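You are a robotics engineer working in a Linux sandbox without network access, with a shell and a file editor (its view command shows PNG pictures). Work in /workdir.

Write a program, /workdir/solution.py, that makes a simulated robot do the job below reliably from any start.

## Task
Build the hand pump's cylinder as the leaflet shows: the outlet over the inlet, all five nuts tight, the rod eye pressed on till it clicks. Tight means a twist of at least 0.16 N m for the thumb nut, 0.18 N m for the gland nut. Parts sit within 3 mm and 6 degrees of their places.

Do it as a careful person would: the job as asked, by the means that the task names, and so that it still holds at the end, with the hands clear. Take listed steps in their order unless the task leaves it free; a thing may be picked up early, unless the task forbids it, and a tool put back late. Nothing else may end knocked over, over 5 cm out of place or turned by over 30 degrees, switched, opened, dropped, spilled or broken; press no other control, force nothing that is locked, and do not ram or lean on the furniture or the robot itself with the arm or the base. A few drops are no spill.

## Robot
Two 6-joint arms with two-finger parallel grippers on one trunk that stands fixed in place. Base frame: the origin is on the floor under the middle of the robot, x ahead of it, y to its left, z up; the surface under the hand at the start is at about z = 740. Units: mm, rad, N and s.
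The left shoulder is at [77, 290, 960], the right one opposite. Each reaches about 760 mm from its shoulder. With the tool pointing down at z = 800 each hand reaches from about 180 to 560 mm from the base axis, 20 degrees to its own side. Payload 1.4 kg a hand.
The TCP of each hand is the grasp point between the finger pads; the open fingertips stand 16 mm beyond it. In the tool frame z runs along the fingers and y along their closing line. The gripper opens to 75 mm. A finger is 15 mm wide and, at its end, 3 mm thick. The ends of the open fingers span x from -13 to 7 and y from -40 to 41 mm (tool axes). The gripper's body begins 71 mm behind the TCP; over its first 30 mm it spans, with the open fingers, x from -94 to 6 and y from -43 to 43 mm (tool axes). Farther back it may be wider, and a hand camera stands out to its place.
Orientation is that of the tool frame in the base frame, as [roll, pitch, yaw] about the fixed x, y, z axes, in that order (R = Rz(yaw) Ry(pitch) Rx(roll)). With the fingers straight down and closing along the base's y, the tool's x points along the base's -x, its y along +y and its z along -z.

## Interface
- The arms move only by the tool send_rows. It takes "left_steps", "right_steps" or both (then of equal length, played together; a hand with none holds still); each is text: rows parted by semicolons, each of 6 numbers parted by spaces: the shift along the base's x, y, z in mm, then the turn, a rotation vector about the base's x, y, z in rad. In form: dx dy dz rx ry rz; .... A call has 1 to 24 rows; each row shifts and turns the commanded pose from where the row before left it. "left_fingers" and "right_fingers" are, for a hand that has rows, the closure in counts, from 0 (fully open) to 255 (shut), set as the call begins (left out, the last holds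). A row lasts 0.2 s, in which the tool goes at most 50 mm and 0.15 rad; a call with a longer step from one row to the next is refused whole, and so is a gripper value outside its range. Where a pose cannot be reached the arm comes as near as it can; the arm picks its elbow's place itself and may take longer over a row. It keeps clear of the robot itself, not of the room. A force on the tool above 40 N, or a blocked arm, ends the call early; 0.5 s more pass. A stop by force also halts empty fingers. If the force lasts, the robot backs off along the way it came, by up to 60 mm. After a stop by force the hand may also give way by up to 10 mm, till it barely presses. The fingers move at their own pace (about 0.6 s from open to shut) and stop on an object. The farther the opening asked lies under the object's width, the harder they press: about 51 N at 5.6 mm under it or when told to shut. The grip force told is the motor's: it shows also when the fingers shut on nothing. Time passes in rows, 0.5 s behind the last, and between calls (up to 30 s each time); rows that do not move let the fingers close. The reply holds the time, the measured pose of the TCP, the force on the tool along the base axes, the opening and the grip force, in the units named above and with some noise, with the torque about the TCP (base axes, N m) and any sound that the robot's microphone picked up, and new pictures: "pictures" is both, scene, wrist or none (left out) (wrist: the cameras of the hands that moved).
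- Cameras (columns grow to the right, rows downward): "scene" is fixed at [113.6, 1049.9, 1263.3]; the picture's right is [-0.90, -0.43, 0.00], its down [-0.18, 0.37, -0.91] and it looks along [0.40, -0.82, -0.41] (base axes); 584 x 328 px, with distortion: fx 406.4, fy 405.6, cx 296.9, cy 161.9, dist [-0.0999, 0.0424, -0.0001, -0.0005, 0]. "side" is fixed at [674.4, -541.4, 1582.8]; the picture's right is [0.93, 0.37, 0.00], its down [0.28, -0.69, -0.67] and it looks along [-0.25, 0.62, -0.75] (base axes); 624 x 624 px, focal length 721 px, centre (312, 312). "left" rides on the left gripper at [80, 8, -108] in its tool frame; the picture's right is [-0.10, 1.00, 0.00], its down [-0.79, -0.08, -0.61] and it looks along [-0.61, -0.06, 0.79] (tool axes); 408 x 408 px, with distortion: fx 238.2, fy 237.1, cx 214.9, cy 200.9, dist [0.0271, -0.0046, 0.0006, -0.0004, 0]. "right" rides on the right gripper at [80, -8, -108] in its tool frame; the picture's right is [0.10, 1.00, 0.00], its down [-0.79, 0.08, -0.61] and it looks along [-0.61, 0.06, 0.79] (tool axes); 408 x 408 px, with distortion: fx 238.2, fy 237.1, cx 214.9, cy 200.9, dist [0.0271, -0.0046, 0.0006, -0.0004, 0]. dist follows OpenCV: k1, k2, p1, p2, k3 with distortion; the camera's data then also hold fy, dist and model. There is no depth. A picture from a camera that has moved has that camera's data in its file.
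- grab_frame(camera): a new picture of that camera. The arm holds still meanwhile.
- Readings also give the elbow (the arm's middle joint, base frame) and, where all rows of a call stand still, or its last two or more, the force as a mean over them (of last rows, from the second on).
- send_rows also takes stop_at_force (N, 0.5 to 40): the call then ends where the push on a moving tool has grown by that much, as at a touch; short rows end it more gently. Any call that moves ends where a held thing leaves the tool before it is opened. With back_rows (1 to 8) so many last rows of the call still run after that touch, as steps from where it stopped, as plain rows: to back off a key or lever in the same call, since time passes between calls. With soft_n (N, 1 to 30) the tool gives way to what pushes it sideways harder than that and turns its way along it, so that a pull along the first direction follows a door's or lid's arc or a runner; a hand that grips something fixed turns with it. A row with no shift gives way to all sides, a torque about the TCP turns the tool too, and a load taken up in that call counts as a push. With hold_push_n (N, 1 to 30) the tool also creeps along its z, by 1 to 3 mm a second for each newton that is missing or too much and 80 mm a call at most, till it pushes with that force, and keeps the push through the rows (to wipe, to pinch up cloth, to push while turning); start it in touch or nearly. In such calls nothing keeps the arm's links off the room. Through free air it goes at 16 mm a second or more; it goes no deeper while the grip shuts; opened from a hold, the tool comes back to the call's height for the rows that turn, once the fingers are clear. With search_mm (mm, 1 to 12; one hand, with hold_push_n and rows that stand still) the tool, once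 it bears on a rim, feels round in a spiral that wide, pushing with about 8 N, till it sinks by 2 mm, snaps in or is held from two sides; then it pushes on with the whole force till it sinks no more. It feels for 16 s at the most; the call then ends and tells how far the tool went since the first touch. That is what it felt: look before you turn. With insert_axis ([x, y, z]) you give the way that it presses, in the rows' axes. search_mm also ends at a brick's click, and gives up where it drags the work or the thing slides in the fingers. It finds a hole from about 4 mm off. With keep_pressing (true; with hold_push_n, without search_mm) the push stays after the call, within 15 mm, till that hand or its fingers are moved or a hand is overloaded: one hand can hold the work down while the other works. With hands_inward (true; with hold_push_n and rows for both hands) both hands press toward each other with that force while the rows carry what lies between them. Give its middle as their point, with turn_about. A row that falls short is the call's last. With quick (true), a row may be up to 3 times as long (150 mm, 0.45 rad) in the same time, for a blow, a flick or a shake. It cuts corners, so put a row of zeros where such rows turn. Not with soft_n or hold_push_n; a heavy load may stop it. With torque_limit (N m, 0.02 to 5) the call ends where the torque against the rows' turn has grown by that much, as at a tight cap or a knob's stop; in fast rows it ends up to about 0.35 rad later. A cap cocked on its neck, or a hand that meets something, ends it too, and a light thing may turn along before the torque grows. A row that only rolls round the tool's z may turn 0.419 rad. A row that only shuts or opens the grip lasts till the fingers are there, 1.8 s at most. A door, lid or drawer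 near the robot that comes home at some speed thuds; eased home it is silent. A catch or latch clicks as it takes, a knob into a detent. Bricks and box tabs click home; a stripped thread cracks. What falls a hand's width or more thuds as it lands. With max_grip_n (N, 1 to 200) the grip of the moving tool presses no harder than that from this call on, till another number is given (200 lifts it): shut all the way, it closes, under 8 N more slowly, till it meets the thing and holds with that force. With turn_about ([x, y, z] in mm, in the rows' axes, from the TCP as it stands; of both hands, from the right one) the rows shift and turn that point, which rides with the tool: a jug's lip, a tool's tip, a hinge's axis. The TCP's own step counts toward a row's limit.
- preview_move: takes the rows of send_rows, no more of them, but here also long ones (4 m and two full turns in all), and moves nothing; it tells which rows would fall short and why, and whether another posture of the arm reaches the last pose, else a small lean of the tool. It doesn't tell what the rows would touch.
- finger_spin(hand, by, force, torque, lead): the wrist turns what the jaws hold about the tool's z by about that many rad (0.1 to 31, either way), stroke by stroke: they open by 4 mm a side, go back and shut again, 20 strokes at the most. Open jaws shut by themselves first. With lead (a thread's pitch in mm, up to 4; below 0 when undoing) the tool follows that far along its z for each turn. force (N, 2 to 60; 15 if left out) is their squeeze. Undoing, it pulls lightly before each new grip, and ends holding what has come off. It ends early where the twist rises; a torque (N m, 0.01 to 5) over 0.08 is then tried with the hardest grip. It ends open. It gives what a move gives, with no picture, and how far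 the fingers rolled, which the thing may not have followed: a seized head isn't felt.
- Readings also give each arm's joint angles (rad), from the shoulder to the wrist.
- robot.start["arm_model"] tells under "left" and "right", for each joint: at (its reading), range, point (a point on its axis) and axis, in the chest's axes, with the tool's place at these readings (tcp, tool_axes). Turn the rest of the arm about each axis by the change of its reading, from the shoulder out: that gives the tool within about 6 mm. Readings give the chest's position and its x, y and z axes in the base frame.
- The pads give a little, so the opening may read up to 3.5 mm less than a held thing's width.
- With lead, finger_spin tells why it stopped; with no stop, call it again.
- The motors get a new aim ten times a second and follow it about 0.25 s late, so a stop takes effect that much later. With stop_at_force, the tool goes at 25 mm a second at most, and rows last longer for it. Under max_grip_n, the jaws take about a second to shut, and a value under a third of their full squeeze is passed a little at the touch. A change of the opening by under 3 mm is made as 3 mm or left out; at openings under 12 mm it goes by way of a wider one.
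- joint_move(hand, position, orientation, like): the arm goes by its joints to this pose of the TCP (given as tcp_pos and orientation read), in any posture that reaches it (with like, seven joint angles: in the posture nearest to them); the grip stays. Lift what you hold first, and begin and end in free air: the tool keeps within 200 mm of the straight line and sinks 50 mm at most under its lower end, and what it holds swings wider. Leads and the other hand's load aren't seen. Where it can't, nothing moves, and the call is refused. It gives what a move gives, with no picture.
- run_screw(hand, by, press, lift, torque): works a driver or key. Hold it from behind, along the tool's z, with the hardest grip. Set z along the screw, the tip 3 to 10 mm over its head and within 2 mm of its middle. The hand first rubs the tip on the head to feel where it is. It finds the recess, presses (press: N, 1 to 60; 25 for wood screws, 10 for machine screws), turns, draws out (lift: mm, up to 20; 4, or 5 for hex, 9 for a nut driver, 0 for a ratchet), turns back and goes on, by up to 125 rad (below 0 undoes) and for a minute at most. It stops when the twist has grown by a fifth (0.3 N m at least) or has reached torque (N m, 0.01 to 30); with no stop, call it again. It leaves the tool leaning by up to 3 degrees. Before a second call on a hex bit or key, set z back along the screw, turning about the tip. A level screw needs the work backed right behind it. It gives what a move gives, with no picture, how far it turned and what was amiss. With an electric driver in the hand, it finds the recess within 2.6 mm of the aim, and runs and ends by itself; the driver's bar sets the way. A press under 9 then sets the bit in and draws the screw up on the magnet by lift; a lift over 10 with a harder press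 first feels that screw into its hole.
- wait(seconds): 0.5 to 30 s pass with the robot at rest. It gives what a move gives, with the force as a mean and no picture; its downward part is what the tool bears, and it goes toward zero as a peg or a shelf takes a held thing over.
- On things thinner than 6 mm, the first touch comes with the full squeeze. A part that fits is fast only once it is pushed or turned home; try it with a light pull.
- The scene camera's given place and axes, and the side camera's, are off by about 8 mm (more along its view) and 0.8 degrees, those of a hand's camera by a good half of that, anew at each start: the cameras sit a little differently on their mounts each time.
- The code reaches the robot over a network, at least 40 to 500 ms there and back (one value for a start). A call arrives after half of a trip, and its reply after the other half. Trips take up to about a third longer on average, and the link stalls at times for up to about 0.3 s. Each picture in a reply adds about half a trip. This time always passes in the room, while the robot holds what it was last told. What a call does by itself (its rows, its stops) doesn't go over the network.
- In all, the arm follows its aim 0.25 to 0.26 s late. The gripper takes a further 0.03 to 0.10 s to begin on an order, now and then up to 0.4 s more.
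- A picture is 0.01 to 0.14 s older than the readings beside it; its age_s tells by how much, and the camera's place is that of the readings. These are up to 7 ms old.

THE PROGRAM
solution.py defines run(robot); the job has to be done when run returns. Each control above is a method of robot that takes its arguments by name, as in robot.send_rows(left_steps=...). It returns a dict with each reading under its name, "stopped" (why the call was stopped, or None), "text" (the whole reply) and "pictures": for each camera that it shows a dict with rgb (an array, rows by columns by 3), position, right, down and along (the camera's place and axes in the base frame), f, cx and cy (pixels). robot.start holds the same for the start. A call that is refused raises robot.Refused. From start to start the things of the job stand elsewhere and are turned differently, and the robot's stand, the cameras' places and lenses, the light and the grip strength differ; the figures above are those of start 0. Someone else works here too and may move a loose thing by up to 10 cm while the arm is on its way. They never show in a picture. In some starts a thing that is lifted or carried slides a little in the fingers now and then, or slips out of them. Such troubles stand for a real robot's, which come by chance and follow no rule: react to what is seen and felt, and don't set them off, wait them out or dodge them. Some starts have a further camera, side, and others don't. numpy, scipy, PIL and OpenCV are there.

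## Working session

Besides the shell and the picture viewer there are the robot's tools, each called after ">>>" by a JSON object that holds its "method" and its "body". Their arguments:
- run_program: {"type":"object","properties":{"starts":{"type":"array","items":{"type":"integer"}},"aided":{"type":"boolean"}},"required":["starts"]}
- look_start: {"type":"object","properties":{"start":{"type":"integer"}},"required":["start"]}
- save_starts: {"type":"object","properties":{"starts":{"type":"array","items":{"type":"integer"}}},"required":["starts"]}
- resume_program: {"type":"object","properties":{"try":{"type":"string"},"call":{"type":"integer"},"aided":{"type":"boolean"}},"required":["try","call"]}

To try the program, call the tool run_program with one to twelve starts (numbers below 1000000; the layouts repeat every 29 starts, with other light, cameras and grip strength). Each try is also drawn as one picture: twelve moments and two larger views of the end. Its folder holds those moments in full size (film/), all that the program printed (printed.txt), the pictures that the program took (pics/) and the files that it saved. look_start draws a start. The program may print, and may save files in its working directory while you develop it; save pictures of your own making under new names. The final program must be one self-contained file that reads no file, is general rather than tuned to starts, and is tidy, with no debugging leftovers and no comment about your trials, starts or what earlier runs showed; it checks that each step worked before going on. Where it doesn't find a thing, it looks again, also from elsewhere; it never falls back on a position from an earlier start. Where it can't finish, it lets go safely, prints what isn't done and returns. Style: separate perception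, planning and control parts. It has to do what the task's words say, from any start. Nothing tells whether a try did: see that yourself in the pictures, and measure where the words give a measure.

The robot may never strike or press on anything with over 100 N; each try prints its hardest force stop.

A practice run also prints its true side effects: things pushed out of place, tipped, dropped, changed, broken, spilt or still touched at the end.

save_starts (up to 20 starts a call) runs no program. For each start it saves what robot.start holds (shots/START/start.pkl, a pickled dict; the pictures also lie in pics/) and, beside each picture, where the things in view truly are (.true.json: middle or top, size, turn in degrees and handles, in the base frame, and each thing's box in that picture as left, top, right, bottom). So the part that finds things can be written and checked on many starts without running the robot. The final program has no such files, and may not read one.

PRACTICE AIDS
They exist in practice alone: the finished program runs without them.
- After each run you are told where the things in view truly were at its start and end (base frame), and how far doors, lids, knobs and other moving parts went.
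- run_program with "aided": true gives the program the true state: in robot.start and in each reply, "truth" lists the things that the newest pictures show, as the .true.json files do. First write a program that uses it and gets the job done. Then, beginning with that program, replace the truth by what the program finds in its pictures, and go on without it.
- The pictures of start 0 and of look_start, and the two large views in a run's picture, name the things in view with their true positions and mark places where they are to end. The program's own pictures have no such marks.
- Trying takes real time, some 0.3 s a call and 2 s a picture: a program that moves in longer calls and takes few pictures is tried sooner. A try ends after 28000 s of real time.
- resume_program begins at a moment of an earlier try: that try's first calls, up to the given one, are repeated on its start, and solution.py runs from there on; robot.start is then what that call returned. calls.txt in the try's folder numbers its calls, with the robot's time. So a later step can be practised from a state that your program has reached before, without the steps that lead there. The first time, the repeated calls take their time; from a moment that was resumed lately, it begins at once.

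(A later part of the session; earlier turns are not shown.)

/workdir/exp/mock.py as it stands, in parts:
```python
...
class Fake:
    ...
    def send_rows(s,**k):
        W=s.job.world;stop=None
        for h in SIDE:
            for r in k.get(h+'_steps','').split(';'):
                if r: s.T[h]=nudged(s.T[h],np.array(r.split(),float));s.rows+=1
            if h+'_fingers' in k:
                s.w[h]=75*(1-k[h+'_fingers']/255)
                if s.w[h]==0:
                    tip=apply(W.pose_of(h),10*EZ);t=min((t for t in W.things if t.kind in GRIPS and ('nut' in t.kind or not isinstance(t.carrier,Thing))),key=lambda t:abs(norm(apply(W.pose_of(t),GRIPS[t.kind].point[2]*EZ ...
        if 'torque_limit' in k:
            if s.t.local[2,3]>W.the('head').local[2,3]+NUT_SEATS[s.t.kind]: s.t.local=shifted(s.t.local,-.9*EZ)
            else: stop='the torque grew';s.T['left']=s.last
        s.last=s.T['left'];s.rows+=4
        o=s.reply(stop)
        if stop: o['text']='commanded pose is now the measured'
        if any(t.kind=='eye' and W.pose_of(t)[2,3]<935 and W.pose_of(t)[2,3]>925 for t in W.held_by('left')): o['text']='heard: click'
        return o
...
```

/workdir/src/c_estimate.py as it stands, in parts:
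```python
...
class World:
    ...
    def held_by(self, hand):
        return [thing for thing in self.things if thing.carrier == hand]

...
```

```bash
cd /workdir; cat src/e_plan.py
```

```text
# ======================================================================================
# Planning: clearance, paths, viewpoints, grasps and the moves of parts
# ======================================================================================

MAIN = "left"  # the hand that builds; the other one hands parts on by way of the table

# How a part is taken: the point between the pads (y > 0: by its wall), its width there,
# how far the fingertips go past that point, and the squeeze. The foot is taken by a rod.
Grip = namedtuple("Grip", "point width depth squeeze")
GRIPS = {
    "foot": Grip((0, 0, 150), 5.6, 9, 60),
    "ball": Grip((0, 0, 9.3), 19, 4.5, 25),
    "barrel seal": Grip((0, 25.7, 2), 5.4, 3.0, 15),
    "barrel": Grip((0, 0, 108), 54, 7, 45),
    "piston": Grip((0, 0, 135), 10, 10, 50),
    "disc": Grip((0, 0, 2), 38, 3.0, 12),
    "head": Grip((0, 0, 28.5), 20, 8, 60),
    "thumb nut": Grip((0, 0, 9.5), 22, 5.5, 35),
    "gland seal": Grip((0, 0, 2.5), 20, 2.5, 12),
    "gland nut": Grip((0, 0, 10), 29, 6.5, 35),
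    "buffer": Grip((0, 0, 5.5), 24, 3.5, 18),
    "eye": Grip((0, 0, 8.5), 18, 6, 50),
    "lump": Grip((0, 0, 9), 32, 5, 20),
}
AZIMUTHS = np.radians(np.arange(-180, 180, 10.0))
SLANTS = np.radians([0, 10, -10, 20, -20, 30, -30, 38, 45, 50, 57, -57, 70, -70, 80, 90, -90,
                     110, -110, 122, -122, 135, -135])
WAIST_SLANTS = np.radians([-50, -70, -90, 70, 90, 110, 122, 135])  # a lying piston can also be taken near its body
STAND = [block((-200, 182), (-450, 450), (0, 874)), block((-200, 107), (-160, 160), (0, 965))] + [
    Tube(74, -200, 40, frame=pose(arm_base(hand))) for hand in SIDE]
PARK = {hand: pose(arm_base(hand) + [188, 69 * side, 10], tool_axes(0.35 * side)) for hand, side in SIDE.items()}
JOINT_MARGIN = 0.035  # kept from the limits, for the commands that lead the joints
TRAVEL_MARGIN, HOVER, LANE, MOVE_PRICE = 12.0, 32.0, 76.0, 1.5

# A pose for a part, reached from so far above. Slant prices the fingers' angle to the part's axis;
# by the angle rock the part may be tipped as it is let go.
Goal = namedtuple("Goal", "pose rise price slant rock", defaults=(HOVER, 0.0, 0.0, 0.0))
Holds = namedtuple("Holds", "cost tools opening")  # each by slant and azimuth
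Grasp = namedtuple("Grasp", "hand start hold opening rise")  # the part's pose: start as it lies, hold in the tool


class Mishap(Exception):
    """A step cannot be planned or did not work."""


def release_opening(kind):
    """How far the fingers open in the pump; with the ball they are between two rods."""
    return GRIPS[kind].width + (4 if kind == "ball" else 7)


def link_spheres(hand, q):
    """Spheres along the arm's links and round the wrist's motor, for each row of joint angles."""
    points, spins, _ = chain(hand, q)
    elbow, fore, wrist = (points[..., k, None, :] for k in (2, 3, 4))
    centres = np.concatenate([elbow + np.linspace(0, 1, 6)[:, None] * (fore - elbow), (fore + wrist) / 2,
                              wrist + np.array([[0], [50], [80]]) * SIDE[hand] * spins[..., 4, None, :]], -2)
    return centres, np.full(centres.shape[-2], 44.0)


def robot_distance(hand, centres, radii):
    """The least distance of spheres from the trunk and from the other arm, which is parked."""
    links = link_spheres(OTHER[hand], joints_for(OTHER[hand], PARK[OTHER[hand]]))[0]
    palm = apply(PARK[OTHER[hand]], [[0, 0, -10], [-44, 0, -70], [40, 0, -115], [-44, 0, -140]])
    gaps = norm(centres[..., None, :] - np.vstack([links, palm])).min(-1) - 85
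    trunk = np.min([part.distance(centres.reshape(-1, 3)) for part in STAND], 0).reshape(gaps.shape)
    return (np.minimum(gaps, trunk) - radii).min(-1)


def own_distance(hand, q):
    """How far the hand's camera and fingertips stay from their own upper arm."""
    points, _, T = chain(hand, q)
    upper = points[:, None, 1] + np.linspace(0, 1, 6)[:, None] * (points[:, None, 2] - points[:, None, 1])
    return norm(apply(T, [[83, 0, -116], [0, 0, 0]])[:, :, None] - upper[:, None]).min((1, 2)) - 72


def sweep(a, b):
    """About how far the hand goes between two sets of joint angles."""
    return abs(b - a) @ [500, 450, 400, 250, 220, 70]


def lane_distance(points, start, ends):
    """How near level points come to the lines from a start to each of the ends."""
    way, offsets = (ends - start)[..., None, :2], (points - start)[:, :2]
    length = norm(way) + 1e-6
    gone = np.clip((offsets * way).sum(-1) / length, np.minimum(25, length), length)
    return norm(offsets - way * (gone / length)[..., None])


class Paths:
    """Where an arm can be, and how it gets there. Like all planning it moves nothing."""

    def __init__(self, world):
        self.world, self.random = world, np.random.default_rng(1)

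    def joints(self, hand, T):
        return self.world.arms[hand].joints(T)

    def obstacle_distance(self, points, skip):
        distance = np.min([points[:, 2] - TABLE] + [solid.distance(points) for solid in self.world.fixtures], 0)
        x, y, z = points.T.copy()
        for thing in self.world.things:
            if thing not in skip and thing.carrier not in skip:
                T = self.world.pose_of(thing)
                extent = apply(T, thing.surface)
                low, high = extent.min(0) - 60, extent.max(0) + [60, 60, 25 + 35 * (extent[:, 2].max() > TABLE + 60)]
                near = np.flatnonzero((z < high[2]) & (x > low[0]) & (x < high[0]) & (y > low[1]) & (y < high[1]))
                if len(near):
                    local = apply(inverse(T), points[near])
                    distance[near] = np.min([distance[near]] + [s.distance(local) for s in thing.shapes], 0)
        return distance

    def clearance(self, hand, q, width, skip=(), carried=None):
        """For each row of joint angles, how far hand, arm and carried points stay from all else.

        The fingertips may come close to what lies under them.
        """
        q = np.atleast_2d(q)
        if len(q) > 100:
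            return np.concatenate([self.clearance(hand, half, width, skip, carried) for half in np.array_split(q, 2)])
        if not len(q):
            return np.zeros(0)
        spheres, tools = hand_spheres(hand, round(width)), self.world.arms[hand].tool(q)
        skip = list(skip) + self.world.held_by(hand)
        if carried is not None:
            spheres = np.vstack([spheres, np.c_[carried, np.zeros(len(carried))]])
        links, link_radii = link_spheres(hand, q)
        centres = np.concatenate([apply(tools, spheres[:, :3]), links], 1)
        radii = np.r_[spheres[:, 3], link_radii]
        gaps = self.obstacle_distance(centres.reshape(-1, 3), skip).reshape(len(q), -1) - radii
        tips = np.flatnonzero(spheres[:, 2] > 5)
        raised = self.obstacle_distance(centres[:, tips].reshape(-1, 3) + 9 * EZ, skip).reshape(len(q), -1)
        gaps[:, tips] = np.where(gaps[:, tips] > 0.2, raised, gaps[:, tips] - 0.2)
        coarse = np.r_[0, np.flatnonzero(radii > 15), np.flatnonzero(radii == 6)[::5]]
        return np.min([gaps.min(1), robot_distance(hand, centres[:, coarse], radii[coarse]), own_distance(hand, q)], 0)

    def route(self, hand, start, goal, widths, lowest=TABLE, margin=TRAVEL_MARGIN):
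        """Joint angles to pass through, clear of everything at each of the openings; loads stay over the table."""
        held, model = self.world.held_by(hand), self.world.arms[hand]
        carried = apply(held[0].local, held[0].surface) if held else None

        def clearance(q):
            return np.min([self.clearance(hand, q, width, carried=carried) for width in widths], 0)

        ends = np.minimum(clearance([start, goal]) - 1, margin)
        lowest = min(lowest, model.tool(np.array([start, goal]))[:, 2, 3].min()) - 8

        def is_clear(a, b):
            q = a + np.linspace(0, 1, 2 + int(sweep(a, b) / 18))[:, None] * (b - a)
            needed = np.minimum(np.minimum(ends[0] + 0.05 * sweep(start, q), ends[1] + 0.05 * sweep(goal, q)), margin)
            return (model.tool(q)[:, 2, 3] > lowest).all() and (clearance(q) >= needed).all()

        nodes, known = np.array([start, goal]), {}
        for scatter in (0.0, 0.12, 0.25, 0.4, 0.6):
            if scatter:
                t = self.random.choice([0, 0, 0.3, 0.5, 0.7, 1, 1], (80, 1))
                new = start + t * (goal - start) + scatter * self.random.normal([0, -0.8, 0, 0, 0, 0], 0.7, (80, 6))
                new = np.vstack([self.joints(hand, shifted(model.tool(nodes[:2]), 250 * scatter * EZ)), new])
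                new = new[joint_room(new) > JOINT_MARGIN]
                if held and scatter < 0.5:
                    new = new[self.world.room_at(origin(model.tool(new))) > 30]
                nodes = np.vstack([nodes, new[clearance(new) > margin + 4][:20]])
            lengths = sweep(nodes[:, None], nodes[None]) + 40
            for _ in range(70):
                for (i, j), clear in known.items():
                    lengths[i, j] = lengths[j, i] = lengths[i, j] if clear else np.inf
                before = shortest_path(lengths, indices=1, return_predecessors=True)[1]
                if before[0] < 0:
                    break
                order = [0]
                while order[-1] != 1:
                    order.append(before[order[-1]])
                for leg in zip(order, order[1:]):
                    if leg not in known:
                        known[leg] = is_clear(*nodes[list(leg)])
                    if not known[leg]:
                        break
                else:
                    return nodes[order]
        if margin > 5:
            return self.route(hand, start, goal, widths, lowest, 5.0)
        raise Mishap(f"no clear path for the {hand} arm")

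    def viewpoint(self, point, eyes, hands, lowest, slope=0.6, distance=200.0):
        """The hand and joint angles for a look at a point: at about this slope, and not from where the eyes were."""
        turns = np.array(list(itertools.product(np.arange(-1.6, 1.7, 0.4), np.arange(-0.6, 1.0, 0.2), (-0.4, 0, 0.4))))
        spots = np.array([[30, 0, 60], [20, 0, 100], [5, 0, 140], [-50, 0, 130], [-20, 0, 200], [-90, 0, 200],
                          [-60, 0, 280], [-170, 0, 260]], float)  # where the point lies in the tool frame
        options = []
        for hand in hands:
            yaw = heading(hand, point)
            R = about(about(EZ, yaw) @ EX, turns[:, 2]) @ tool_axes(yaw, turns[:, 1], turns[:, 0])
            tools = (pose(point, R)[:, None] @ pose(-spots)).reshape(-1, 4, 4)
            q, rays = self.joints(hand, tools), origin(tools @ self.world.arms[hand].mount()) - point
            cost = (abs(norm(rays) - distance) / 70 + 2.5 * abs(np.arccos(unit(rays)[:, 2]) - slope)
                    + sweep(self.world.readings[hand].joints, q) / 700
                    + sum(3 * np.exp(-(norm(unit(rays) - unit(eye - point)) / 0.45) ** 2) for eye in eyes))
            able = (joint_room(q) > JOINT_MARGIN) & (tools[:, 2, 3] > lowest) & (rays[:, 2] + point[2] > lowest)
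            options += [(cost[i], hand, q[i], point + rays[i]) for i in np.flatnonzero(able)]
        hidden = []
        for _, hand, q, eye in sorted(options, key=lambda option: option[0])[:400]:
            if self.clearance(hand, q, 75)[0] > 20:
                if not self.world.screened(point, eye):
                    return hand, q
                hidden.append((hand, q))
        if hidden:
            return hidden[0]
        raise Mishap("no place to look from")


class Planner(Paths):
    """Which part goes where next, and how it is held."""

    def __init__(self, world):
        super().__init__(world)
        self.site = None  # where the foot is still to go

    def columns(self, hand, tools, rise):
        """The joint angles on the way straight down to each tool pose, and the cost of these postures."""
        q = self.joints(hand, shifted(tools[..., None, :, :], np.array([0, 0.15, 0.45, 1])[:, None] * rise * EZ))
        room = joint_room(q).min(-1)
        cost = 3 * np.exp(-abs(room) / 0.06) + 0.6 * abs(q[..., 0, 4] - np.pi / 2) + 0.2 * abs(q[..., 0, 5])
        return q, np.where(room > JOINT_MARGIN, cost + 10 * np.maximum(0.9 - q[..., 0, 2], 0), np.inf)

    def crowding(self, hand, q, width, skip):
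        """The cost of how near each such way down comes to other things."""
        gap = self.clearance(hand, q[:, 0], width, skip)
        for level in range(1, q.shape[1]):
            gap[gap > 1.5] = np.minimum(gap[gap > 1.5], self.clearance(hand, q[gap > 1.5, level], width, skip))
        return np.where(gap > 1.5, 6 * np.exp(-abs(gap) / 3.5), np.inf)

    def holds(self, hand, kind, goal, skip):
        """The ways to hold a part that is at a goal. Of a round part only the best at each slant is sought."""
        grip, T = GRIPS[kind], goal.pose
        level = np.arctan2(T[2, 1], T[2, 0]) if abs(T[2, 2]) < 0.99 else 0.0
        azimuth, slant = np.meshgrid(AZIMUTHS + level, np.r_[SLANTS, WAIST_SLANTS if kind == "piston" else []])
        waist, lying = np.arange(len(slant))[:, None] >= len(SLANTS), abs(T[2, 2]) < 0.5
        R = axes(T) @ tool_axes(azimuth, slant)
        points = apply(T, about(EZ, azimuth) @ np.array(grip.point, float) - 80 * waist[..., None] * EZ)
        pitch = np.arctan2(-R[..., 2, 0], -R[..., 2, 2])
        R = R @ about(EY, np.clip(pitch - np.clip(pitch, -0.52, 0.77), -goal.rock, goal.rock))
        down, lean = np.maximum(-R[..., 2, 2], 0.01), abs(R[..., 2, 1])
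        along = -0.5 - np.clip(R[..., 2, 0] / 0.5, -1, 1) * (4 if grip.depth < 4 else 1.5)
        corner = np.minimum(*((x - along) * R[..., 2, 0] for x in FINGER[0, 1:3]))
        floor = T[2, 3] + HEAD_PLATE if kind == "head" else self.world.floor_under(points)
        depth = np.minimum(grip.depth, (points[..., 2] + corner - floor - 0.8) / down)
        tools = pose(points, R) @ pose(np.stack([-along, 0 * along, depth - 16], -1))
        q, posture = self.columns(hand, tools, goal.rise)
        posture += 0.8 * (1 - down) + 3 * lean + goal.slant * slant ** 2
        lowest = (apply(tools, [[83, 0, -116], [-88, 0, -55], [-58, 0, -40]])[..., 2] - [22, 9, 6]).min(-1)
        square = lean < (0.7 if lying and kind in LARGE else 0.36)
        needed = (lean >= 0.36) * (grip.width + 4 + 2 * depth * lean) / np.sqrt(1.001 - lean ** 2)  # to pass the part
        pending = np.isfinite(posture) & (down > 0.1) & square & (depth > 0) & (lowest > TABLE) & (lying | ~waist)
        cost, opening, batch = np.full(posture.shape, np.inf), np.zeros(posture.shape), 1
        while pending.any():
            now = pending & (np.argsort(np.argsort(np.where(pending, posture, np.inf))) < batch)
            pending &= ~now
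            for spare, price in ((20, 0.0), (14, 0.3), (7, 1.0))[kind in SEALS:]:
                now &= (cost > posture + price) & (grip.width + spare > needed)
                new = posture[now] + price + self.crowding(hand, q[now], grip.width + spare, skip)
                opening[now] = np.where(new < cost[now], grip.width + spare, opening[now])
                cost[now] = np.minimum(new, cost[now])
            if kind not in KEYED:
                pending &= posture < cost.min(1, keepdims=True) - 0.5
            batch *= 4
        return Holds(cost, tools, opening)

    def resting_goal(self, kind, T, price=0.0, rock=0.0):
        """A pose on the table, reached from above the part's top."""
        top = apply(T, SURFACE[kind])[:, 2].max() - apply(T, GRIPS[kind].point)[2]
        return Goal(T, max(HOVER, top + GRIPS[kind].depth + 14), price, rock=rock * (kind not in LARGE))

    def free_places(self, thing, hand, radius, count, reach=390):
        """Places for a part, clear of all else and of the foot's way, that suit this hand and the main one."""
        world, places = self.world, GRID[::6, ::6].reshape(-1, 3)
        others = np.vstack([apply(world.pose_of(other), other.surface) for other in world.things
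                            if other is not thing and other.kind != "board"] + [world.rack()]
                           + [solid.surface(10.0) for solid in world.fixtures])
        foot = origin(world.the("foot").local)
        pump = foot if self.site is None else self.site
        gap = np.min([KDTree(others[:, :2]).query(places[:, :2])[0], abs(world.off_board(places)) + 8,
                      world.room_at(places) - 20, lane_distance(places, foot, pump) - LANE], 0) - radius
        tall = KDTree(np.vstack([others[others[:, 2] > TABLE + 60], pump + ROD_PLACES])[:, :2]).query(places[:, :2])[0]
        shadow = lane_distance(pump[None], arm_base(MAIN), places)[:, 0]
        cost = (sum(((reach_of(name, places) - reach) / 90) ** 2 for name in {hand, MAIN})
                + 3 * np.exp(-abs(gap) / 20) + 10 * np.exp(-tall / 45) + 6 * np.exp(-shadow / 50)
                + 2 * np.exp((250 - places[:, 0]) / 30) + norm(places - world.middle_of(thing)) / 500)
        cost[gap < 15], found = np.inf, []
        while len(found) < count and np.isfinite(cost.min()):
            found.append(places[cost.argmin()])
            cost[norm(places - found[-1]) < 55] = np.inf
        return found

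    def stopovers(self, thing, hands, tilt):
        """Goals on the table for a part with its axis at this angle, in degrees, to the vertical."""
        kind, lying = thing.kind, 0 < tilt < 180
        turns = np.arange(0, 360, 45 if lying else 90 if kind in KEYED else 360)
        radius = norm((SURFACE[kind] - MIDDLE[kind]) * [1, 1, lying]).max()
        places = [place for hand in hands for reach in ((440, 520) if tilt else (390,))
                  for place in self.free_places(thing, hand, radius, 1 if lying else 2 if kind in KEYED else 4, reach)]
        return [self.resting_goal(kind, self.world.resting(kind, R, place), tilt / 30, 0.22) for place in places
                for R in about(EZ, np.radians(turns)) @ about(EY, np.radians(tilt))]

    def refuges(self, thing, hand):
        """Goals for putting a held part down: as it can rest, or else as it is turned now."""
        R = axes(self.world.pose_of(thing))
        return [goal for tilt in RESTS.get(thing.kind, (0,)) for goal in self.stopovers(thing, [hand], tilt)] + [
            self.resting_goal(thing.kind, self.world.resting(thing.kind, R, place), 20.0)
            for place in self.free_places(thing, hand, norm(thing.surface - MIDDLE[thing.kind]).max(), 3)]

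    def next_move(self, thing, goals=(), skip=()):
        """The first move on the cheapest way to the goals, or, without goals, out of the way.

        Gives the grasp, and the stopover on the table if the part cannot go there at once.
        """
        kind, T, skip = thing.kind, self.world.pose_of(thing), [thing, *skip]
        flipped = end_for_end(kind, T)
        starts = [self.resting_goal(kind, S) for S in [T] + [flipped] * int(kind in TWO_WAY and tilt_of(T) > 0.5)]
        nodes, holds, costs = [], [], []

        def include(new, hands):
            for node in new:
                nodes.append(node)
                holds.append({hand: self.holds(hand, kind, node, skip) for hand in hands})
                cost = np.array([holds[-1][hand].cost if hand in hands else holds[-1][MAIN].cost + np.inf for hand in SIDE])
                if kind == "ball" and new is goals:
                    cost[:] = cost.min((1, 2), keepdims=True)
                costs.append(cost if kind in KEYED else cost.min(2, keepdims=True))

        include(starts, SIDE)
        include(goals, [MAIN])
        takers = [hand for hand in SIDE if any(np.isfinite(found[hand].cost).any() for found in holds[:len(starts)])]
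        best, fixed = (np.inf,), len(nodes)
        for stage, tilt in enumerate((None,) + RESTS.get(kind, (0,)) if takers else ()):
            if tilt is not None:
                include(self.stopovers(thing, takers, tilt), {MAIN, *takers})
            flat = np.array(costs).reshape(len(nodes), -1)
            legs = np.array([(row + flat).min(1) for row in flat]) + MOVE_PRICE * (2 if kind == "ball" else 1)
            to_go = np.array([node.price + (0 if goals else found[MAIN].cost.min()) for node, found in zip(nodes, holds)])
            to_go[:len(starts)] = to_go[fixed if goals else len(nodes):] = np.inf
            for _ in range(3 if goals else 0):
                to_go[fixed:] = np.minimum(to_go, (legs + to_go).min(1))[fixed:]
            total = (legs + to_go)[:len(starts)]
            best = total.min(), *np.unravel_index(total.argmin(), total.shape)
            if best[0] < 4.5 + 7 * stage:
                break
        if not np.isfinite(best[0]):
            raise Mishap(f"no way to move the {kind}")
        _, start, end = best
        both = np.array([holds[start][hand].cost for hand in SIDE]) + costs[end]
        side, *way = np.unravel_index(both.argmin(), both.shape)
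        hand, way = list(SIDE)[side], tuple(way)
        found, S = holds[start][hand], starts[start].pose
        self.dbg = best[0], np.degrees(np.r_[SLANTS, WAIST_SLANTS + 0.004][way[0]]), found.cost[way]
        grasp = Grasp(hand, S, inverse(found.tools[way]) @ S, found.opening[way], starts[start].rise)
        return grasp, nodes[end] if end >= fixed else None

    def placing(self, hand, thing, goals):
        """The best of the goals for a part as it is held now, turned and tipped as suits the arm."""
        kind, best = thing.kind, (np.inf, None)
        for goal in goals:
            spins = np.zeros(1) if kind in KEYED or 0.5 < tilt_of(goal.pose) < 2.6 else np.radians(np.arange(0, 360, 5))
            rolls = np.zeros(1) if kind in KEYED or len(spins) > 1 else AZIMUTHS
            level = pose(origin(goal.pose), about(EZ, spins) @ axes(goal.pose) @ about(EZ, rolls))
            for share in (0, 1, -1, 0.85, -0.85, 0.5, -0.5) if goal.rock else (0,):
                price = goal.price + 0.7 * abs(share)
                if price < best[0]:
                    poses = level @ pose(MIDDLE[kind], about(thing.local[1, :3], share * goal.rock)) @ pose(-MIDDLE[kind])
                    cost = price + self.placing_cost(hand, thing, poses @ inverse(thing.local), goal.rise)
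                    if cost.min() < best[0]:
                        best = cost.min(), goal._replace(pose=poses[cost.argmin()])
        if best[1] is None:
            raise Mishap(f"the {kind} cannot be placed as it is held")
        self.dbg = best[0]
        return best[1]

    def placing_cost(self, hand, thing, tools, rise):
        """The cost of coming down to each tool pose with a part, or as near to it as the fingertips allow."""
        tips = apply(tools, [[FINGER[0, 1], 0, 16], [FINGER[0, 2], 0, 16]])
        lift = np.maximum(3, 2 + (self.world.floor_under(tips) - tips[..., 2]).max(-1))
        q, cost = self.columns(hand, shifted(tools, lift[:, None] * EZ), rise - 3)
        able, widths = np.isfinite(cost), (GRIPS[thing.kind].width - 2, release_opening(thing.kind))
        cost[able] += np.maximum(*(self.crowding(hand, q[able], width, [thing]) for width in widths))
        return cost

    def taking_cost(self, thing, skip=()):
        goal = self.resting_goal(thing.kind, self.world.pose_of(thing))
        return min(self.holds(hand, thing.kind, goal, [thing, *skip]).cost.min() for hand in SIDE)

    def raking(self, thing):
        """How the shut fingers lie on a far part's top edge, and the way by which they draw it nearer."""
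        points, middle = apply(thing.local, thing.surface), self.world.middle_of(thing)
        hand = min(SIDE, key=lambda hand: reach_of(hand, middle))
        yaw = heading(hand, middle)
        outward = about(EZ, yaw) @ EX
        edge = points[(points @ (0.5 * outward + EZ)).argmax()] - middle
        tip = middle + (edge @ outward + 5) * outward + (edge[2] - 1) * EZ
        pitch, roll = np.radians(np.mgrid[46:68:2, -90:91:180]).reshape(2, -1)
        tools, way = pose(tip, tool_axes(yaw, pitch, roll)) @ pose([2, 0, -16]), (660 - reach_of(hand, middle)) * outward
        cost = np.zeros(len(tools))
        for shift in (0 * way, way):
            q, posture = self.columns(hand, shifted(tools, shift), 25)
            cost += posture
            cost[np.isfinite(cost)] += self.crowding(hand, q[np.isfinite(cost)], 0, [thing])
        if not np.isfinite(cost.min()):
            raise Mishap(f"the {thing.kind} is out of reach")
        return Grasp(hand, thing.local, inverse(tools[cost.argmin()]) @ thing.local, 0, 25), way

    def site_cost(self, places):
        """How ill a place suits the building: it must be on the table, and the arm must reach high over it."""
        r, room = reach_of(MAIN, places), self.world.room_at(places)
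        cost = (((r - 315) / 30) ** 4 + (np.maximum(85 - room, 0) / 16) ** 2 + 3 * np.exp((250 - places[..., 0]) / 15)
                + 3 * np.maximum(-0.45 - heading(MAIN, places), 0))
        return np.where((room > 38) & (r < 385), cost, np.inf)

    def choose_site(self):
        """Sets where the foot is to go, if anywhere; gives the parts in its way, the easiest first."""
        world, start = self.world, origin(self.world.the("foot").local)
        places = GRID[::3, ::3].reshape(-1, 3)
        places = places[self.site_cost(places) < 40]
        lanes = start + np.linspace(0.3, 1, 8)[:, None, None] * (places - start)
        places = places[(world.off_board(lanes) > LANE).all(0)]
        cost, blocked, prices = self.site_cost(places) + norm(places - start) / 100 + 4, {}, {}
        for solid in world.fixtures:
            cost[solid.distance(places) < 150] = np.inf
        for thing in world.loose():
            points = apply(thing.local, thing.surface)
            shadow = places + 45 * unit((places - arm_base(MAIN)) * [1, 1, 0])
            blocked[thing] = ((lane_distance(points, start, places).min(1) < LANE)
                              | (norm((shadow - world.middle_of(thing))[:, :2]) < 105))
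            if blocked[thing].any():
                prices[thing] = min(self.taking_cost(thing), 25) + (4 if thing.kind in LARGE else 2.5)
                cost += prices[thing] * blocked[thing]
        if not len(places) or cost.min() >= self.site_cost(start):
            self.site = None
            return []
        self.site = places[cost.argmin()]
        return sorted((thing for thing in blocked if blocked[thing][cost.argmin()]), key=prices.get)

    def towing_grasp(self):
        """The grasp of a leading rod by which the foot is drawn to its site."""
        foot, best = self.world.the("foot"), (np.inf, None)
        way = (self.site - origin(foot.local)) * [1, 1, 0]
        for place in ROD_PLACES:
            trailing = 1 - unit(axes(foot.local) @ place) @ unit(way)
            if trailing < 0.9:
                rod = foot.local @ pose(place)
                here = self.holds(MAIN, "foot", Goal(rod, 42.0, slant=1.5), [])
                cost = here.cost + self.holds(MAIN, "foot", Goal(shifted(rod, way), 42.0), [foot]).cost + 6 * trailing
                at = np.unravel_index(cost.argmin(), cost.shape)
                if cost[at] < best[0]:
                    self.dbg = cost[at], np.degrees(SLANTS[at[0]]), trailing
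                    best = cost[at], Grasp(MAIN, foot.local, inverse(here.tools[at]) @ foot.local, here.opening[at], 42.0)
        if best[1] is None:
            raise Mishap("no way to move the foot")
        return best[1]

    def seat_goals(self, kind, place):
        """Where a part may be let go in the pump; one that is dropped in goes as low as the rods allow."""
        seat, foot = SEATS[kind], self.world.the("foot").local
        heights = np.linspace(seat.release, 140, 6) if kind in DROPPED else [seat.release]
        return [Goal(foot @ pose(place + z * EZ), seat.above - z, (z - seat.release) / 6, seat.slant, 0.95 * (kind == "ball"))
                for z in heights]
```

```bash
cd /workdir/exp; export OMP_NUM_THREADS=1; python - <<'E'
s=open('mock.py').read()
s=s.replace(";s.w[h]=GRIPS[t.kind].width;s.t=t",";t=(W.held_by(h)+[t])[0];s.w[h]=GRIPS[t.kind].width;s.t=t")
open('mock.py','w').write(s)
E
time python mock.py ../runs/035_start1/ck_53.pkl 2>&1 | tail -20
```

```text
fit ball 32 72; fit barrel seal 43 95; fit barrel 70 148; fit piston 89 187; fit disc 105 217; fit head 124 257; fit thumb nut 140 285; run down thumb nut 157 321; fit thumb nut 186 382; run down thumb nut 203 416; fit thumb nut 231 475; run down thumb nut 248 510; fit thumb nut 277 570; run down thumb nut 294 606; tighten thumb nut 386 794; fit gland seal 404 827; fit gland nut 433 886; run down gland nut 446 915; tighten gland nut 479 977; fit buffer 496 1009; [508] the lump is to be looked for where it was put.
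[707] no eye was found.
[789] no eye was found.
[870] no eye was found.
[947] no eye was found.
real	2m38.266s
user	2m36.649s
sys	0m1.413s
```

```bash
cd /workdir; sed -n 215,530p src/c_estimate.py
```

```text
    def offsets(self, q, slack):
        v = self.values
        return (v[self.OFFSET] + v[self.LOCAL] + v[self.BACKLASH] * slack
                + v[self.SAG] * gravity_torque(self.hand, q))

    def stretch_shifts(self, q):
        shifts = np.broadcast_arrays(self.values[:3] * [1, 1, 0], about(EZ, -SIDE[self.hand] * q[..., 0]) @ EX)
        return np.clip((1.15 - q[..., 2, None, None]) / 0.7, 0, 1) * np.stack(shifts, -1)

    def tool(self, q, slack=0.0):
        """The tool's true pose at these readings."""
        T = self.base() @ forward(self.hand, q + self.offsets(q, slack))
        return shifted(T, self.stretch_shifts(q) @ self.values[self.STRETCH])

    def joints(self, T):
        """The readings at which the tool truly has this pose, with the backlash at its middle."""
        T = inverse(self.base()) @ T
        shift = self.stretch_shifts(joints_for(self.hand, T)) @ self.values[self.STRETCH]
        q = joints_for(self.hand, shifted(T, -shift))
        return q - self.offsets(q - self.values[self.OFFSET], 0.0)

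    def nearest_joints(self, T, guess):
        """The readings within the limits that bring the tool nearest to a pose, its place first."""
        low, high = np.maximum(JOINT_LOW + 0.005, [-9, -9, 0.45, -9, -9, -9]), JOINT_HIGH - 0.005
        return least_squares(lambda q: motion_between(self.tool(q), T) * [1, 1, 1, 40, 40, 40],
                             np.clip(guess, low + 1e-4, high - 1e-4), bounds=(low, high), max_nfev=20).x

    def tool_gradient(self, reading):
        """How the tool's true pose changes with the values."""
        q = reading.joints
        J = jacobian(self.hand, q + self.offsets(q, reading.slack))
        return np.hstack([lever(origin(forward(self.hand, q)) - arm_base(self.hand)), J, J, J * reading.slack,
                          J * gravity_torque(self.hand, q), np.zeros((6, 6)),
                          np.r_[self.stretch_shifts(q), np.zeros((3, 2))]])


class Thing:
    """A part with its pose in the frame of its carrier: a hand's name, another thing, or None."""

    def __init__(self, kind, slots):
        self.kind, self.slots, self.shapes, self.surface = kind, slots, SHAPES[kind], SURFACE[kind]
        self.carrier, self.local = None, pose()
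        self.guided = False  # it is held, but runs in another part
        self.score, self.misses = 1.0, 0  # how sure its finding was; in how many views in a row it was not there


class World:
    """A Kalman filter over both arms' errors and the poses of all things."""

    ARM_SLOTS, MOST_THINGS = len(Calibration.MEAN), 20

    def __init__(self, mounts):
        self.arms = {hand: Calibration(hand, slice(i * self.ARM_SLOTS, (i + 1) * self.ARM_SLOTS), mounts[hand])
                     for i, hand in enumerate(SIDE)}
        self.things, self.readings = [], {}
        self.fixtures = []  # solids in the base frame that must not be touched
        self.table_room = np.zeros(GRID.shape[:2])  # each cell's distance from the table's edge
        self.pegs = []  # the places of the seals' rests on the board
        self.covariance = np.zeros((2 * self.ARM_SLOTS + 6 * self.MOST_THINGS,) * 2)
        for arm in self.arms.values():
            self.forget(arm.slots, np.diag(arm.SIGMA ** 2))

    def anchor(self):
        """In the posture that the arms begin in, their errors all but cancel at the fingertips."""
        information = np.diag(np.array([3.0, 5.0, 1.8]) ** -2)
        for hand in self.arms:
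            tip = origin(self.pose_of(hand))
            read = origin(forward(hand, self.readings[hand].joints))
            self.correct(self.gradient(hand, tip)[:3], information, information @ (read - tip))

    def forget(self, slots, covariance):
        self.covariance[slots, :] = self.covariance[:, slots] = 0
        self.covariance[slots, slots] = covariance

    def add(self, kind, T, shift, tilt, spin=0.0):
        used = {thing.slots.start for thing in self.things}
        start = next(s for s in range(2 * self.ARM_SLOTS, len(self.covariance), 6) if s not in used)
        self.things.append(Thing(kind, slice(start, start + 6)))
        self.place(self.things[-1], T, shift, tilt, spin)
        return self.things[-1]

    def remove(self, thing):
        self.things.remove(thing)

    @staticmethod
    def play(thing, shift, tilt, spin):
        """A spread of a thing's pose, along and about its carrier's axes; in a hand it turns about the pads."""
        G = lever((origin(thing.local) - PADS) * (thing.carrier in SIDE))
        return G @ variances(shift, tilt, spin) @ G.T

    def place(self, thing, T, shift, tilt, spin=0.0, carrier=None):
        thing.carrier, thing.local, thing.misses = carrier, T, 0
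        self.forget(thing.slots, self.play(thing, shift, tilt, spin))

    def loosen(self, thing, shift, tilt=0.0, spin=0.0):
        self.covariance[thing.slots, thing.slots] += self.play(thing, shift, tilt, spin)

    def every(self, kind):
        return [thing for thing in self.things if thing.kind == kind]

    def the(self, kind):
        return self.every(kind)[0]

    def held_by(self, hand):
        return [thing for thing in self.things if thing.carrier == hand]

    def loose(self):
        """The parts that lie about and are still to be built in."""
        return [thing for thing in self.held_by(None) if thing.kind not in ("board", "foot")]

    def missing(self):
        return [kind for kind in dict.fromkeys(PARTS) if len(self.every(kind)) < PARTS.count(kind)]

    def middle_of(self, thing):
        return apply(self.pose_of(thing), MIDDLE[thing.kind])

    def off_board(self, points):
        """How far points lie outside the board's outline; negative inside."""
        board = self.the("board").local
        return (abs(((points - origin(board)) @ axes(board))[..., :2]) - [115, 95]).max(-1)

    def room_at(self, points):
        return self.table_room[cell_of(points)]

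    def rack(self):
        """Points that cover the rests of the seals on the board."""
        return np.vstack([np.zeros((0, 3))] + self.pegs)

    def shows(self, view, point):
        """Whether a point lies well within a view, with neither the hand nor a thing before it."""
        camera, into = self.camera_of(view), inverse(self.arms[view.hand].tool(*view.reading[:2]))
        hidden = FingerPair(view.reading.width).hides(apply(into, point[None]), apply(into, origin(camera)), 10.0)[0]
        return view.inside(view.pixels(camera, point), 35) and not hidden and not self.screened(point, origin(camera))

    def screened(self, point, eye):
        """Whether something that is not at a point hides it from an eye."""
        start = point + 30 * unit(eye - point)
        for thing in self.things:
            into = inverse(self.pose_of(thing))
            if any(shape.hides(apply(into, start[None]), apply(into, eye), 4.0)[0] for shape in thing.shapes):
                return True
        return False

    def floor_under(self, points):
        return TABLE + BOARD_TOP * (self.off_board(points) < 0)

    def resting(self, kind, R, places):
        """The poses of a part, so turned, that lies on the table or the board with its middle over the places."""
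        offsets = (SURFACE[kind] - MIDDLE[kind]) @ R.T
        height = (self.floor_under(places[..., None, :] + 0.9 * offsets) - offsets[:, 2]).max(-1)
        return pose(places * [1, 1, 0] + height[..., None] * EZ - R @ MIDDLE[kind], R)

    def note(self, hand, reading):
        """Takes a new reading; what was learnt of an arm's local error fades as it moves on."""
        arm, self.readings[hand] = self.arms[hand], reading
        keep = np.exp(-0.05 - norm(reading.joints - arm.last_joints) / 0.8)
        local = np.arange(arm.slots.start, arm.slots.stop)[arm.PASSING]
        arm.last_joints = reading.joints
        arm.values[arm.PASSING] *= keep
        self.covariance[local, :] *= keep
        self.covariance[:, local] *= keep
        self.covariance[local, local] += (1 - keep ** 2) * arm.SIGMA[arm.PASSING] ** 2

    def pose_of(self, body):
        """The pose of a thing, of a hand's tool, or of the base (None)."""
        if isinstance(body, Thing):
            return self.pose_of(body.carrier) @ body.local
        return pose() if body is None else self.arms[body].tool(*self.readings[body][:2])

    def camera_of(self, view):
        arm = self.arms[view.hand]
        return arm.tool(*view.reading[:2]) @ arm.mount()

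    def gradient(self, body, pivot):
        """How a body moves about the pivot with the filter's state."""
        G = np.zeros((6, len(self.covariance)))
        if isinstance(body, Thing):
            G = self.gradient(body.carrier, pivot)
            into_base = np.kron(np.eye(2), axes(self.pose_of(body.carrier)))
            G[:, body.slots] += lever(pivot - origin(self.pose_of(body))) @ into_base
        elif body is not None:
            arm = self.arms[body]
            G[:, arm.slots] = lever(pivot - origin(self.pose_of(body))) @ arm.tool_gradient(self.readings[body])
        return G

    def gradient_in_view(self, view, body, pivot):
        """The same, as the view's camera sees it."""
        arm, G = self.arms[view.hand], self.gradient(body, pivot) - self.gradient(view.hand, pivot)
        into_base = np.kron(np.eye(2), axes(self.pose_of(view.hand)))
        G[:, arm.slots][:, arm.MOUNT] -= lever(pivot - origin(self.camera_of(view))) @ into_base
        return G

    def outline(self, view, shapes, T, own=None, spacing=3.5):
        """The outline of shapes at a pose, without what the fingers or other things hide."""
        camera, tool = self.camera_of(view), self.arms[view.hand].tool(*view.reading[:2])
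        points, directions = bare_outline(view, camera, shapes, T, spacing)
        shown = view.inside(view.pixels(camera, points))
        points, directions = points[shown], directions[shown]
        screens = [(thing.shapes, self.pose_of(thing), 0.8 if thing.carrier == view.hand else -0.8)
                   for thing in self.things if thing is not own]
        screens.append(([FingerPair(view.reading.width)], tool, 0.3 if own in self.held_by(view.hand) else 1.5))
        for screen, frame, grow in screens if own != view.hand else screens[:-1]:
            into = inverse(frame)
            for shape in screen if len(points) else ():
                shown = ~shape.hides(apply(into, points), apply(into, origin(camera)), grow)
                points, directions = points[shown], directions[shown]
        return Outline(points, directions)

    def match(self, view, shapes, T, spread, own=None, tries=2):
        """The best fit of shapes near a pose, or None if too little of them is in sight."""
        camera, outline = self.camera_of(view), self.outline(view, shapes, T, own)
        if len(outline.points) < 10:
            return None
        fits = []
        for motion in coarse_motions(view, camera, outline, origin(T), spread, tries):
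            if norm(motion[:3]) + 50 * norm(motion[3:]) > 3:
                there = self.outline(view, shapes, nudged(T, motion), own)
                outline = moved(there, origin(T) + motion[:3], -motion)
            if len(outline.points) >= 10:
                fits.append(refined(view, camera, outline, origin(T), spread, motion))
        return max(fits, key=lambda fit: fit.quality - 0.006 * fit.surprise, default=None)

    def correct(self, G, information, pull):
        """The filter's update for a measurement of G times the state's error."""
        cross = self.covariance @ G.T
        gain = cross @ np.linalg.inv(np.eye(len(G)) + information @ G @ cross)
        self.covariance -= gain @ information @ cross.T
        self.covariance = (self.covariance + self.covariance.T) / 2
        change = gain @ pull
        for arm in self.arms.values():
            arm.values += change[arm.slots]
        for thing in self.things:
            thing.local = nudged(thing.local, change[thing.slots])

    def spread(self, view, body):
        """How a body in a view moves with the filter's state, and how finely any picture can place it."""
        size = np.ptp(body.surface, axis=0).max() / 2 if isinstance(body, Thing) else 200.0
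        pivot = origin(self.pose_of(body))
        sight = pivot - origin(self.camera_of(view))
        pixel = norm(sight) / view.focal[0]
        blur = np.diag([(0.1 + 0.15 * pixel) ** 2] * 3 + [(0.002 + 0.3 * pixel / size) ** 2] * 3)
        blur[:3, :3] += np.outer(sight, sight) * (0.3 * pixel / size) ** 2
        return self.gradient_in_view(view, body, pivot), blur

    def measure(self, view, body):
        """Fits a thing (or the hand's own fingers) in a view, and learns from a good fit."""
        shapes, kind = (body.shapes, body.kind) if isinstance(body, Thing) else ([FingerPair(view.reading.width)], None)
        G, blur = self.spread(view, body)
        fit = self.match(view, shapes, self.pose_of(body), G @ self.covariance @ G.T + blur, body)
        if is_good(fit, kind):
            damping = np.linalg.inv(np.eye(6) + fit.information @ blur)
            self.correct(G, damping @ fit.information, damping @ fit.pull)
        return fit

    def follow(self, view, thing, play, slides=(0,), least=0):
        """Seeks a thing more widely, also down its axis; if it fits clearly better elsewhere, it has got there."""
        T, carrier = self.pose_of(thing), self.pose_of(thing.carrier)
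        G, blur = self.spread(view, thing)
        spread, into_base = G @ self.covariance @ G.T + blur, np.kron(np.eye(2), axes(carrier))
        near = self.match(view, thing.shapes, T, spread, thing)
        if near is None or near.count <= least or (near.quality > 0.72 and near.surprise < 12):
            return
        best, better = max(near.quality + 0.12 - 0.003 * near.surprise, 0.68 * (len(slides) > 1)), None
        for start in (T @ pose(-slide * EZ) for slide in slides):
            wide = self.match(view, thing.shapes, start, spread + into_base @ play @ into_base.T, thing, 4)
            if is_good(wide, thing.kind) and wide.count > 0.65 * near.count and wide.quality - 1.5 / wide.count > best:
                best, better = wide.quality - 1.5 / wide.count, nudged(start, wide.motion)
        if better is not None:
            log("   moved", thing.kind, motion_between(T, better), near.quality, near.surprise, best)
            thing.local = inverse(carrier) @ better
            self.covariance[thing.slots, thing.slots] += play / 4

    def choose(self, view, thing, poses, shift, tilt):
        """Sets a thing to the best fit near any of these poses on its carrier, if one is good."""
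        carrier, before = self.pose_of(thing.carrier), thing.local
        self.place(thing, before, shift, tilt, carrier=thing.carrier)
        G, blur = self.spread(view, thing)
        fits = [(self.match(view, thing.shapes, carrier @ T, G @ self.covariance @ G.T + blur, thing, 1), T)
                for T in poses]
        fits = [(fit, T) for fit, T in fits if is_good(fit, thing.kind)]
        if fits:
            fit, T = max(fits, key=lambda pair: pair[0].quality - 0.004 * pair[0].surprise)
            thing.local = inverse(carrier) @ nudged(carrier @ T, fit.motion)
            log("   chose", fit.quality, fit.surprise, origin(thing.local), np.degrees(tilt_of(thing.local)), thing.local[:2, 2])

    def reverse(self, view, thing):
        """Turns a loose thing end for end if a view shows it better so; gives whether it did."""
        G, blur = self.spread(view, thing)
        spread = G @ self.covariance @ G.T + blur + variances(0.8, 0.02, 0.02)
        poses = thing.local, end_for_end(thing.kind, thing.local)
        fits = [self.match(view, thing.shapes, T, spread, thing) for T in poses]
        better = all(fits) and fits[1].quality > fits[0].quality + 0.04
        thing.local = poses[int(better)]
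        return better

    def observe(self, view):
        """Learns from all things in a view, the large and near ones first; gives their fits."""
        self.note(view.hand, view.reading)
        if not self.held_by(view.hand):
            self.measure(view, view.hand)
        camera, fits = self.camera_of(view), {}
        distance = {thing: norm(self.middle_of(thing) - origin(camera))
                    for thing in self.things if thing.kind != "lump"}
        for thing in sorted(distance, key=lambda thing: distance[thing] / np.ptp(thing.surface, axis=0).max()):
            if thing.carrier == view.hand and not thing.guided:
                swings = thing.kind == "barrel seal"  # it is held by its wall
                play = self.play(thing, [2.5, 0.3 + 0.3 * swings, 2.5], [0.01 + 0.1 * swings, 0.1], 0.01 + 0.06 * swings)
                self.follow(view, thing, play, range(0, 25, 8) if thing.kind == "piston" else (0,))
            elif thing.kind == "foot" and distance[thing] < 350:
                self.follow(view, thing, variances([3, 3, 0], 0, 0.06), least=100)
            if distance[thing] < 200 + 6 * np.ptp(thing.surface, axis=0).max():
                fit = fits[thing] = self.measure(view, thing)
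                if fit and fit.count > 25:
                    thing.misses = thing.misses + 1 if fit.quality < 0.15 else 0
        return fits
```

```bash
cd /workdir; for d in runs/03[5-9]_* runs/04*; do echo "$d: $(tail -1 $d/printed.txt | grep -o '[a-z0-9]*@[0-9]*[^,]*, [^,]*$' | cut -c1-110)"; done; du -sh runs; df -h /workdir | tail -1
```

```text
runs/035_start0: ball@113 z17, seal@167 z22 tilt32 t=1427.3 pics=308 real=2084 cpu=186 mem=369
runs/035_start1: barrel@169 z27, piston@206 z44 t=578.1 pics=122 real=1070 cpu=104 mem=369
runs/035_start2: t@1044 z164, buffer@1066 z181 t=2937.4 pics=513 real=5140 cpu=317 mem=369
runs/035_start3: barrel@232 z27, piston@257 z44 t=789.6 pics=155 real=1068 cpu=130 mem=370
runs/035_start4: head@303 z133, nut@325 z162 t=1663.5 pics=313 real=3298 cpu=180 mem=377
runs/035_start5: r@526 z157, nut@772 z154 tilt90 t=2158.4 pics=420 real=3746 cpu=219 mem=374
runs/035_start6: eye@1182 z197, END t=2943.6 pics=438 real=5551 cpu=259 mem=369
runs/035_start7: barrel@198 z27, piston@221 z44 t=734.3 pics=141 real=1037 cpu=119 mem=370
runs/035_start8: barrel@255 z27, piston@358 z44 t=1049.0 pics=242 real=1868 cpu=159 mem=369
runs/035_start9: barrel@189 z28, piston@239 z44 t=802.0 pics=177 real=1422 cpu=142 mem=369
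runs/036_start9: 
runs/037_start10: eye@1082 z197, END t=2808.9 pics=484 real=6216 cpu=259 mem=376
runs/037_start11: 
runs/037_start12: eye@1230 z197, END t=2825.6 pics=500 real=6148 cpu=312 mem=379
runs/037_start13: ball@119 z20, seal@139 z19 tilt33 t=914.2 pics=161 real=1663 cpu=178 mem=371
runs/037_start14: 
runs/037_start15: piston@330 z44, disc@370 z60 t=1680.6 pics=334 real=2469 cpu=236 mem=376
runs/037_start16: nut@506 z162, r@597 z157 t=1458.5 pics=283 real=3469 cpu=212 mem=394
runs/037_start17: t@1115 z137, gseal@1153 z179 tilt2 t=4045.7 pics=912 real=10800 cpu=442 mem=393
runs/037_start18: t@1223 z164, buffer@1306 z181 tilt180 t=3857.2 pics=699 real=6687 cpu=388 mem=378
runs/037_start19: 
runs/038_start12: 
runs/038_start18: 
runs/039_start18: 
runs/040_start10: 
runs/041_start13: eye@901 z197, END t=2322.6 pics=390 real=4785 cpu=243 mem=369
runs/041_start16: eye@991 z197, END t=2242.0 pics=417 real=4152 cpu=295 mem=369
runs/041_start17: gseal@978 z195 tilt37, gnut@1158 z173 tilt19 t=2836.8 pics=568 real=6136 cpu=339 mem=437
runs/041_start20: seal@175 z27 tilt14, barrel@226 z27 t=911.2 pics=145 real=1631 cpu=259 mem=369
runs/041_start21: eye@965 z197, END t=2568.6 pics=406 real=4661 cpu=284 mem=373
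runs/041_start22: r@1083 z166, t@1146 z164 t=3069.9 pics=515 real=5997 cpu=334 mem=369
runs/041_start23: eye@1061 z197, END t=2713.0 pics=479 real=5367 cpu=327 mem=372
runs/041_start24: eye@1247 z197, END t=3438.4 pics=561 real=6020 cpu=389 mem=458
runs/041_start25: eye@1099 z197, END t=2514.7 pics=440 real=4245 cpu=290 mem=369
runs/041_start26: ball@297 z19, seal@320 z17 tilt32 t=2527.3 pics=556 real=3507 cpu=381 mem=462
runs/041_start27: ball@182 z18, seal@218 z34 t=1253.3 pics=223 real=2421 cpu=702 mem=438
runs/041_start28: eye@944 z197, END t=2246.8 pics=400 real=4156 cpu=268 mem=373
4.9G	runs
/dev/vda        252G  6.5G   75G   9% /
```

```bash
cd /workdir; awk 'length>120 && !/log\(/ {print FILENAME": "FNR": "length}' src/*.py; grep -n "yaw_of" src/*.py; python -c "import pyflakes; print('pyflakes')"; python -c "import pycodestyle"; python --version
```

```text
src/c_estimate.py: 522: 121
src/e_plan.py: 326: 124
src/e_plan.py: 340: 122
src/e_plan.py: 369: 122
src/e_plan.py: 400: 121
src/e_plan.py: 454: 122
src/e_plan.py: 463: 126
src/g_hands.py: 28: 129
src/g_hands.py: 48: 121
src/g_hands.py: 62: 127
src/g_hands.py: 71: 124
src/g_hands.py: 114: 122
src/g_hands.py: 115: 124
src/g_hands.py: 249: 122
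src/h_task.py: 234: 140
src/h_task.py: 529: 132
src/a_geometry.py:92:def yaw_of(T):
Python 3.13.15Traceback (most recent call last):
  File "<string>", line 1, in <module>
    import pyflakes; print('pyflakes')
    ^^^^^^^^^^^^^^^
ModuleNotFoundError: No module named 'pyflakes'
Traceback (most recent call last):
  File "<string>", line 1, in <module>
    import pycodestyle
ModuleNotFoundError: No module named 'pycodestyle'
```

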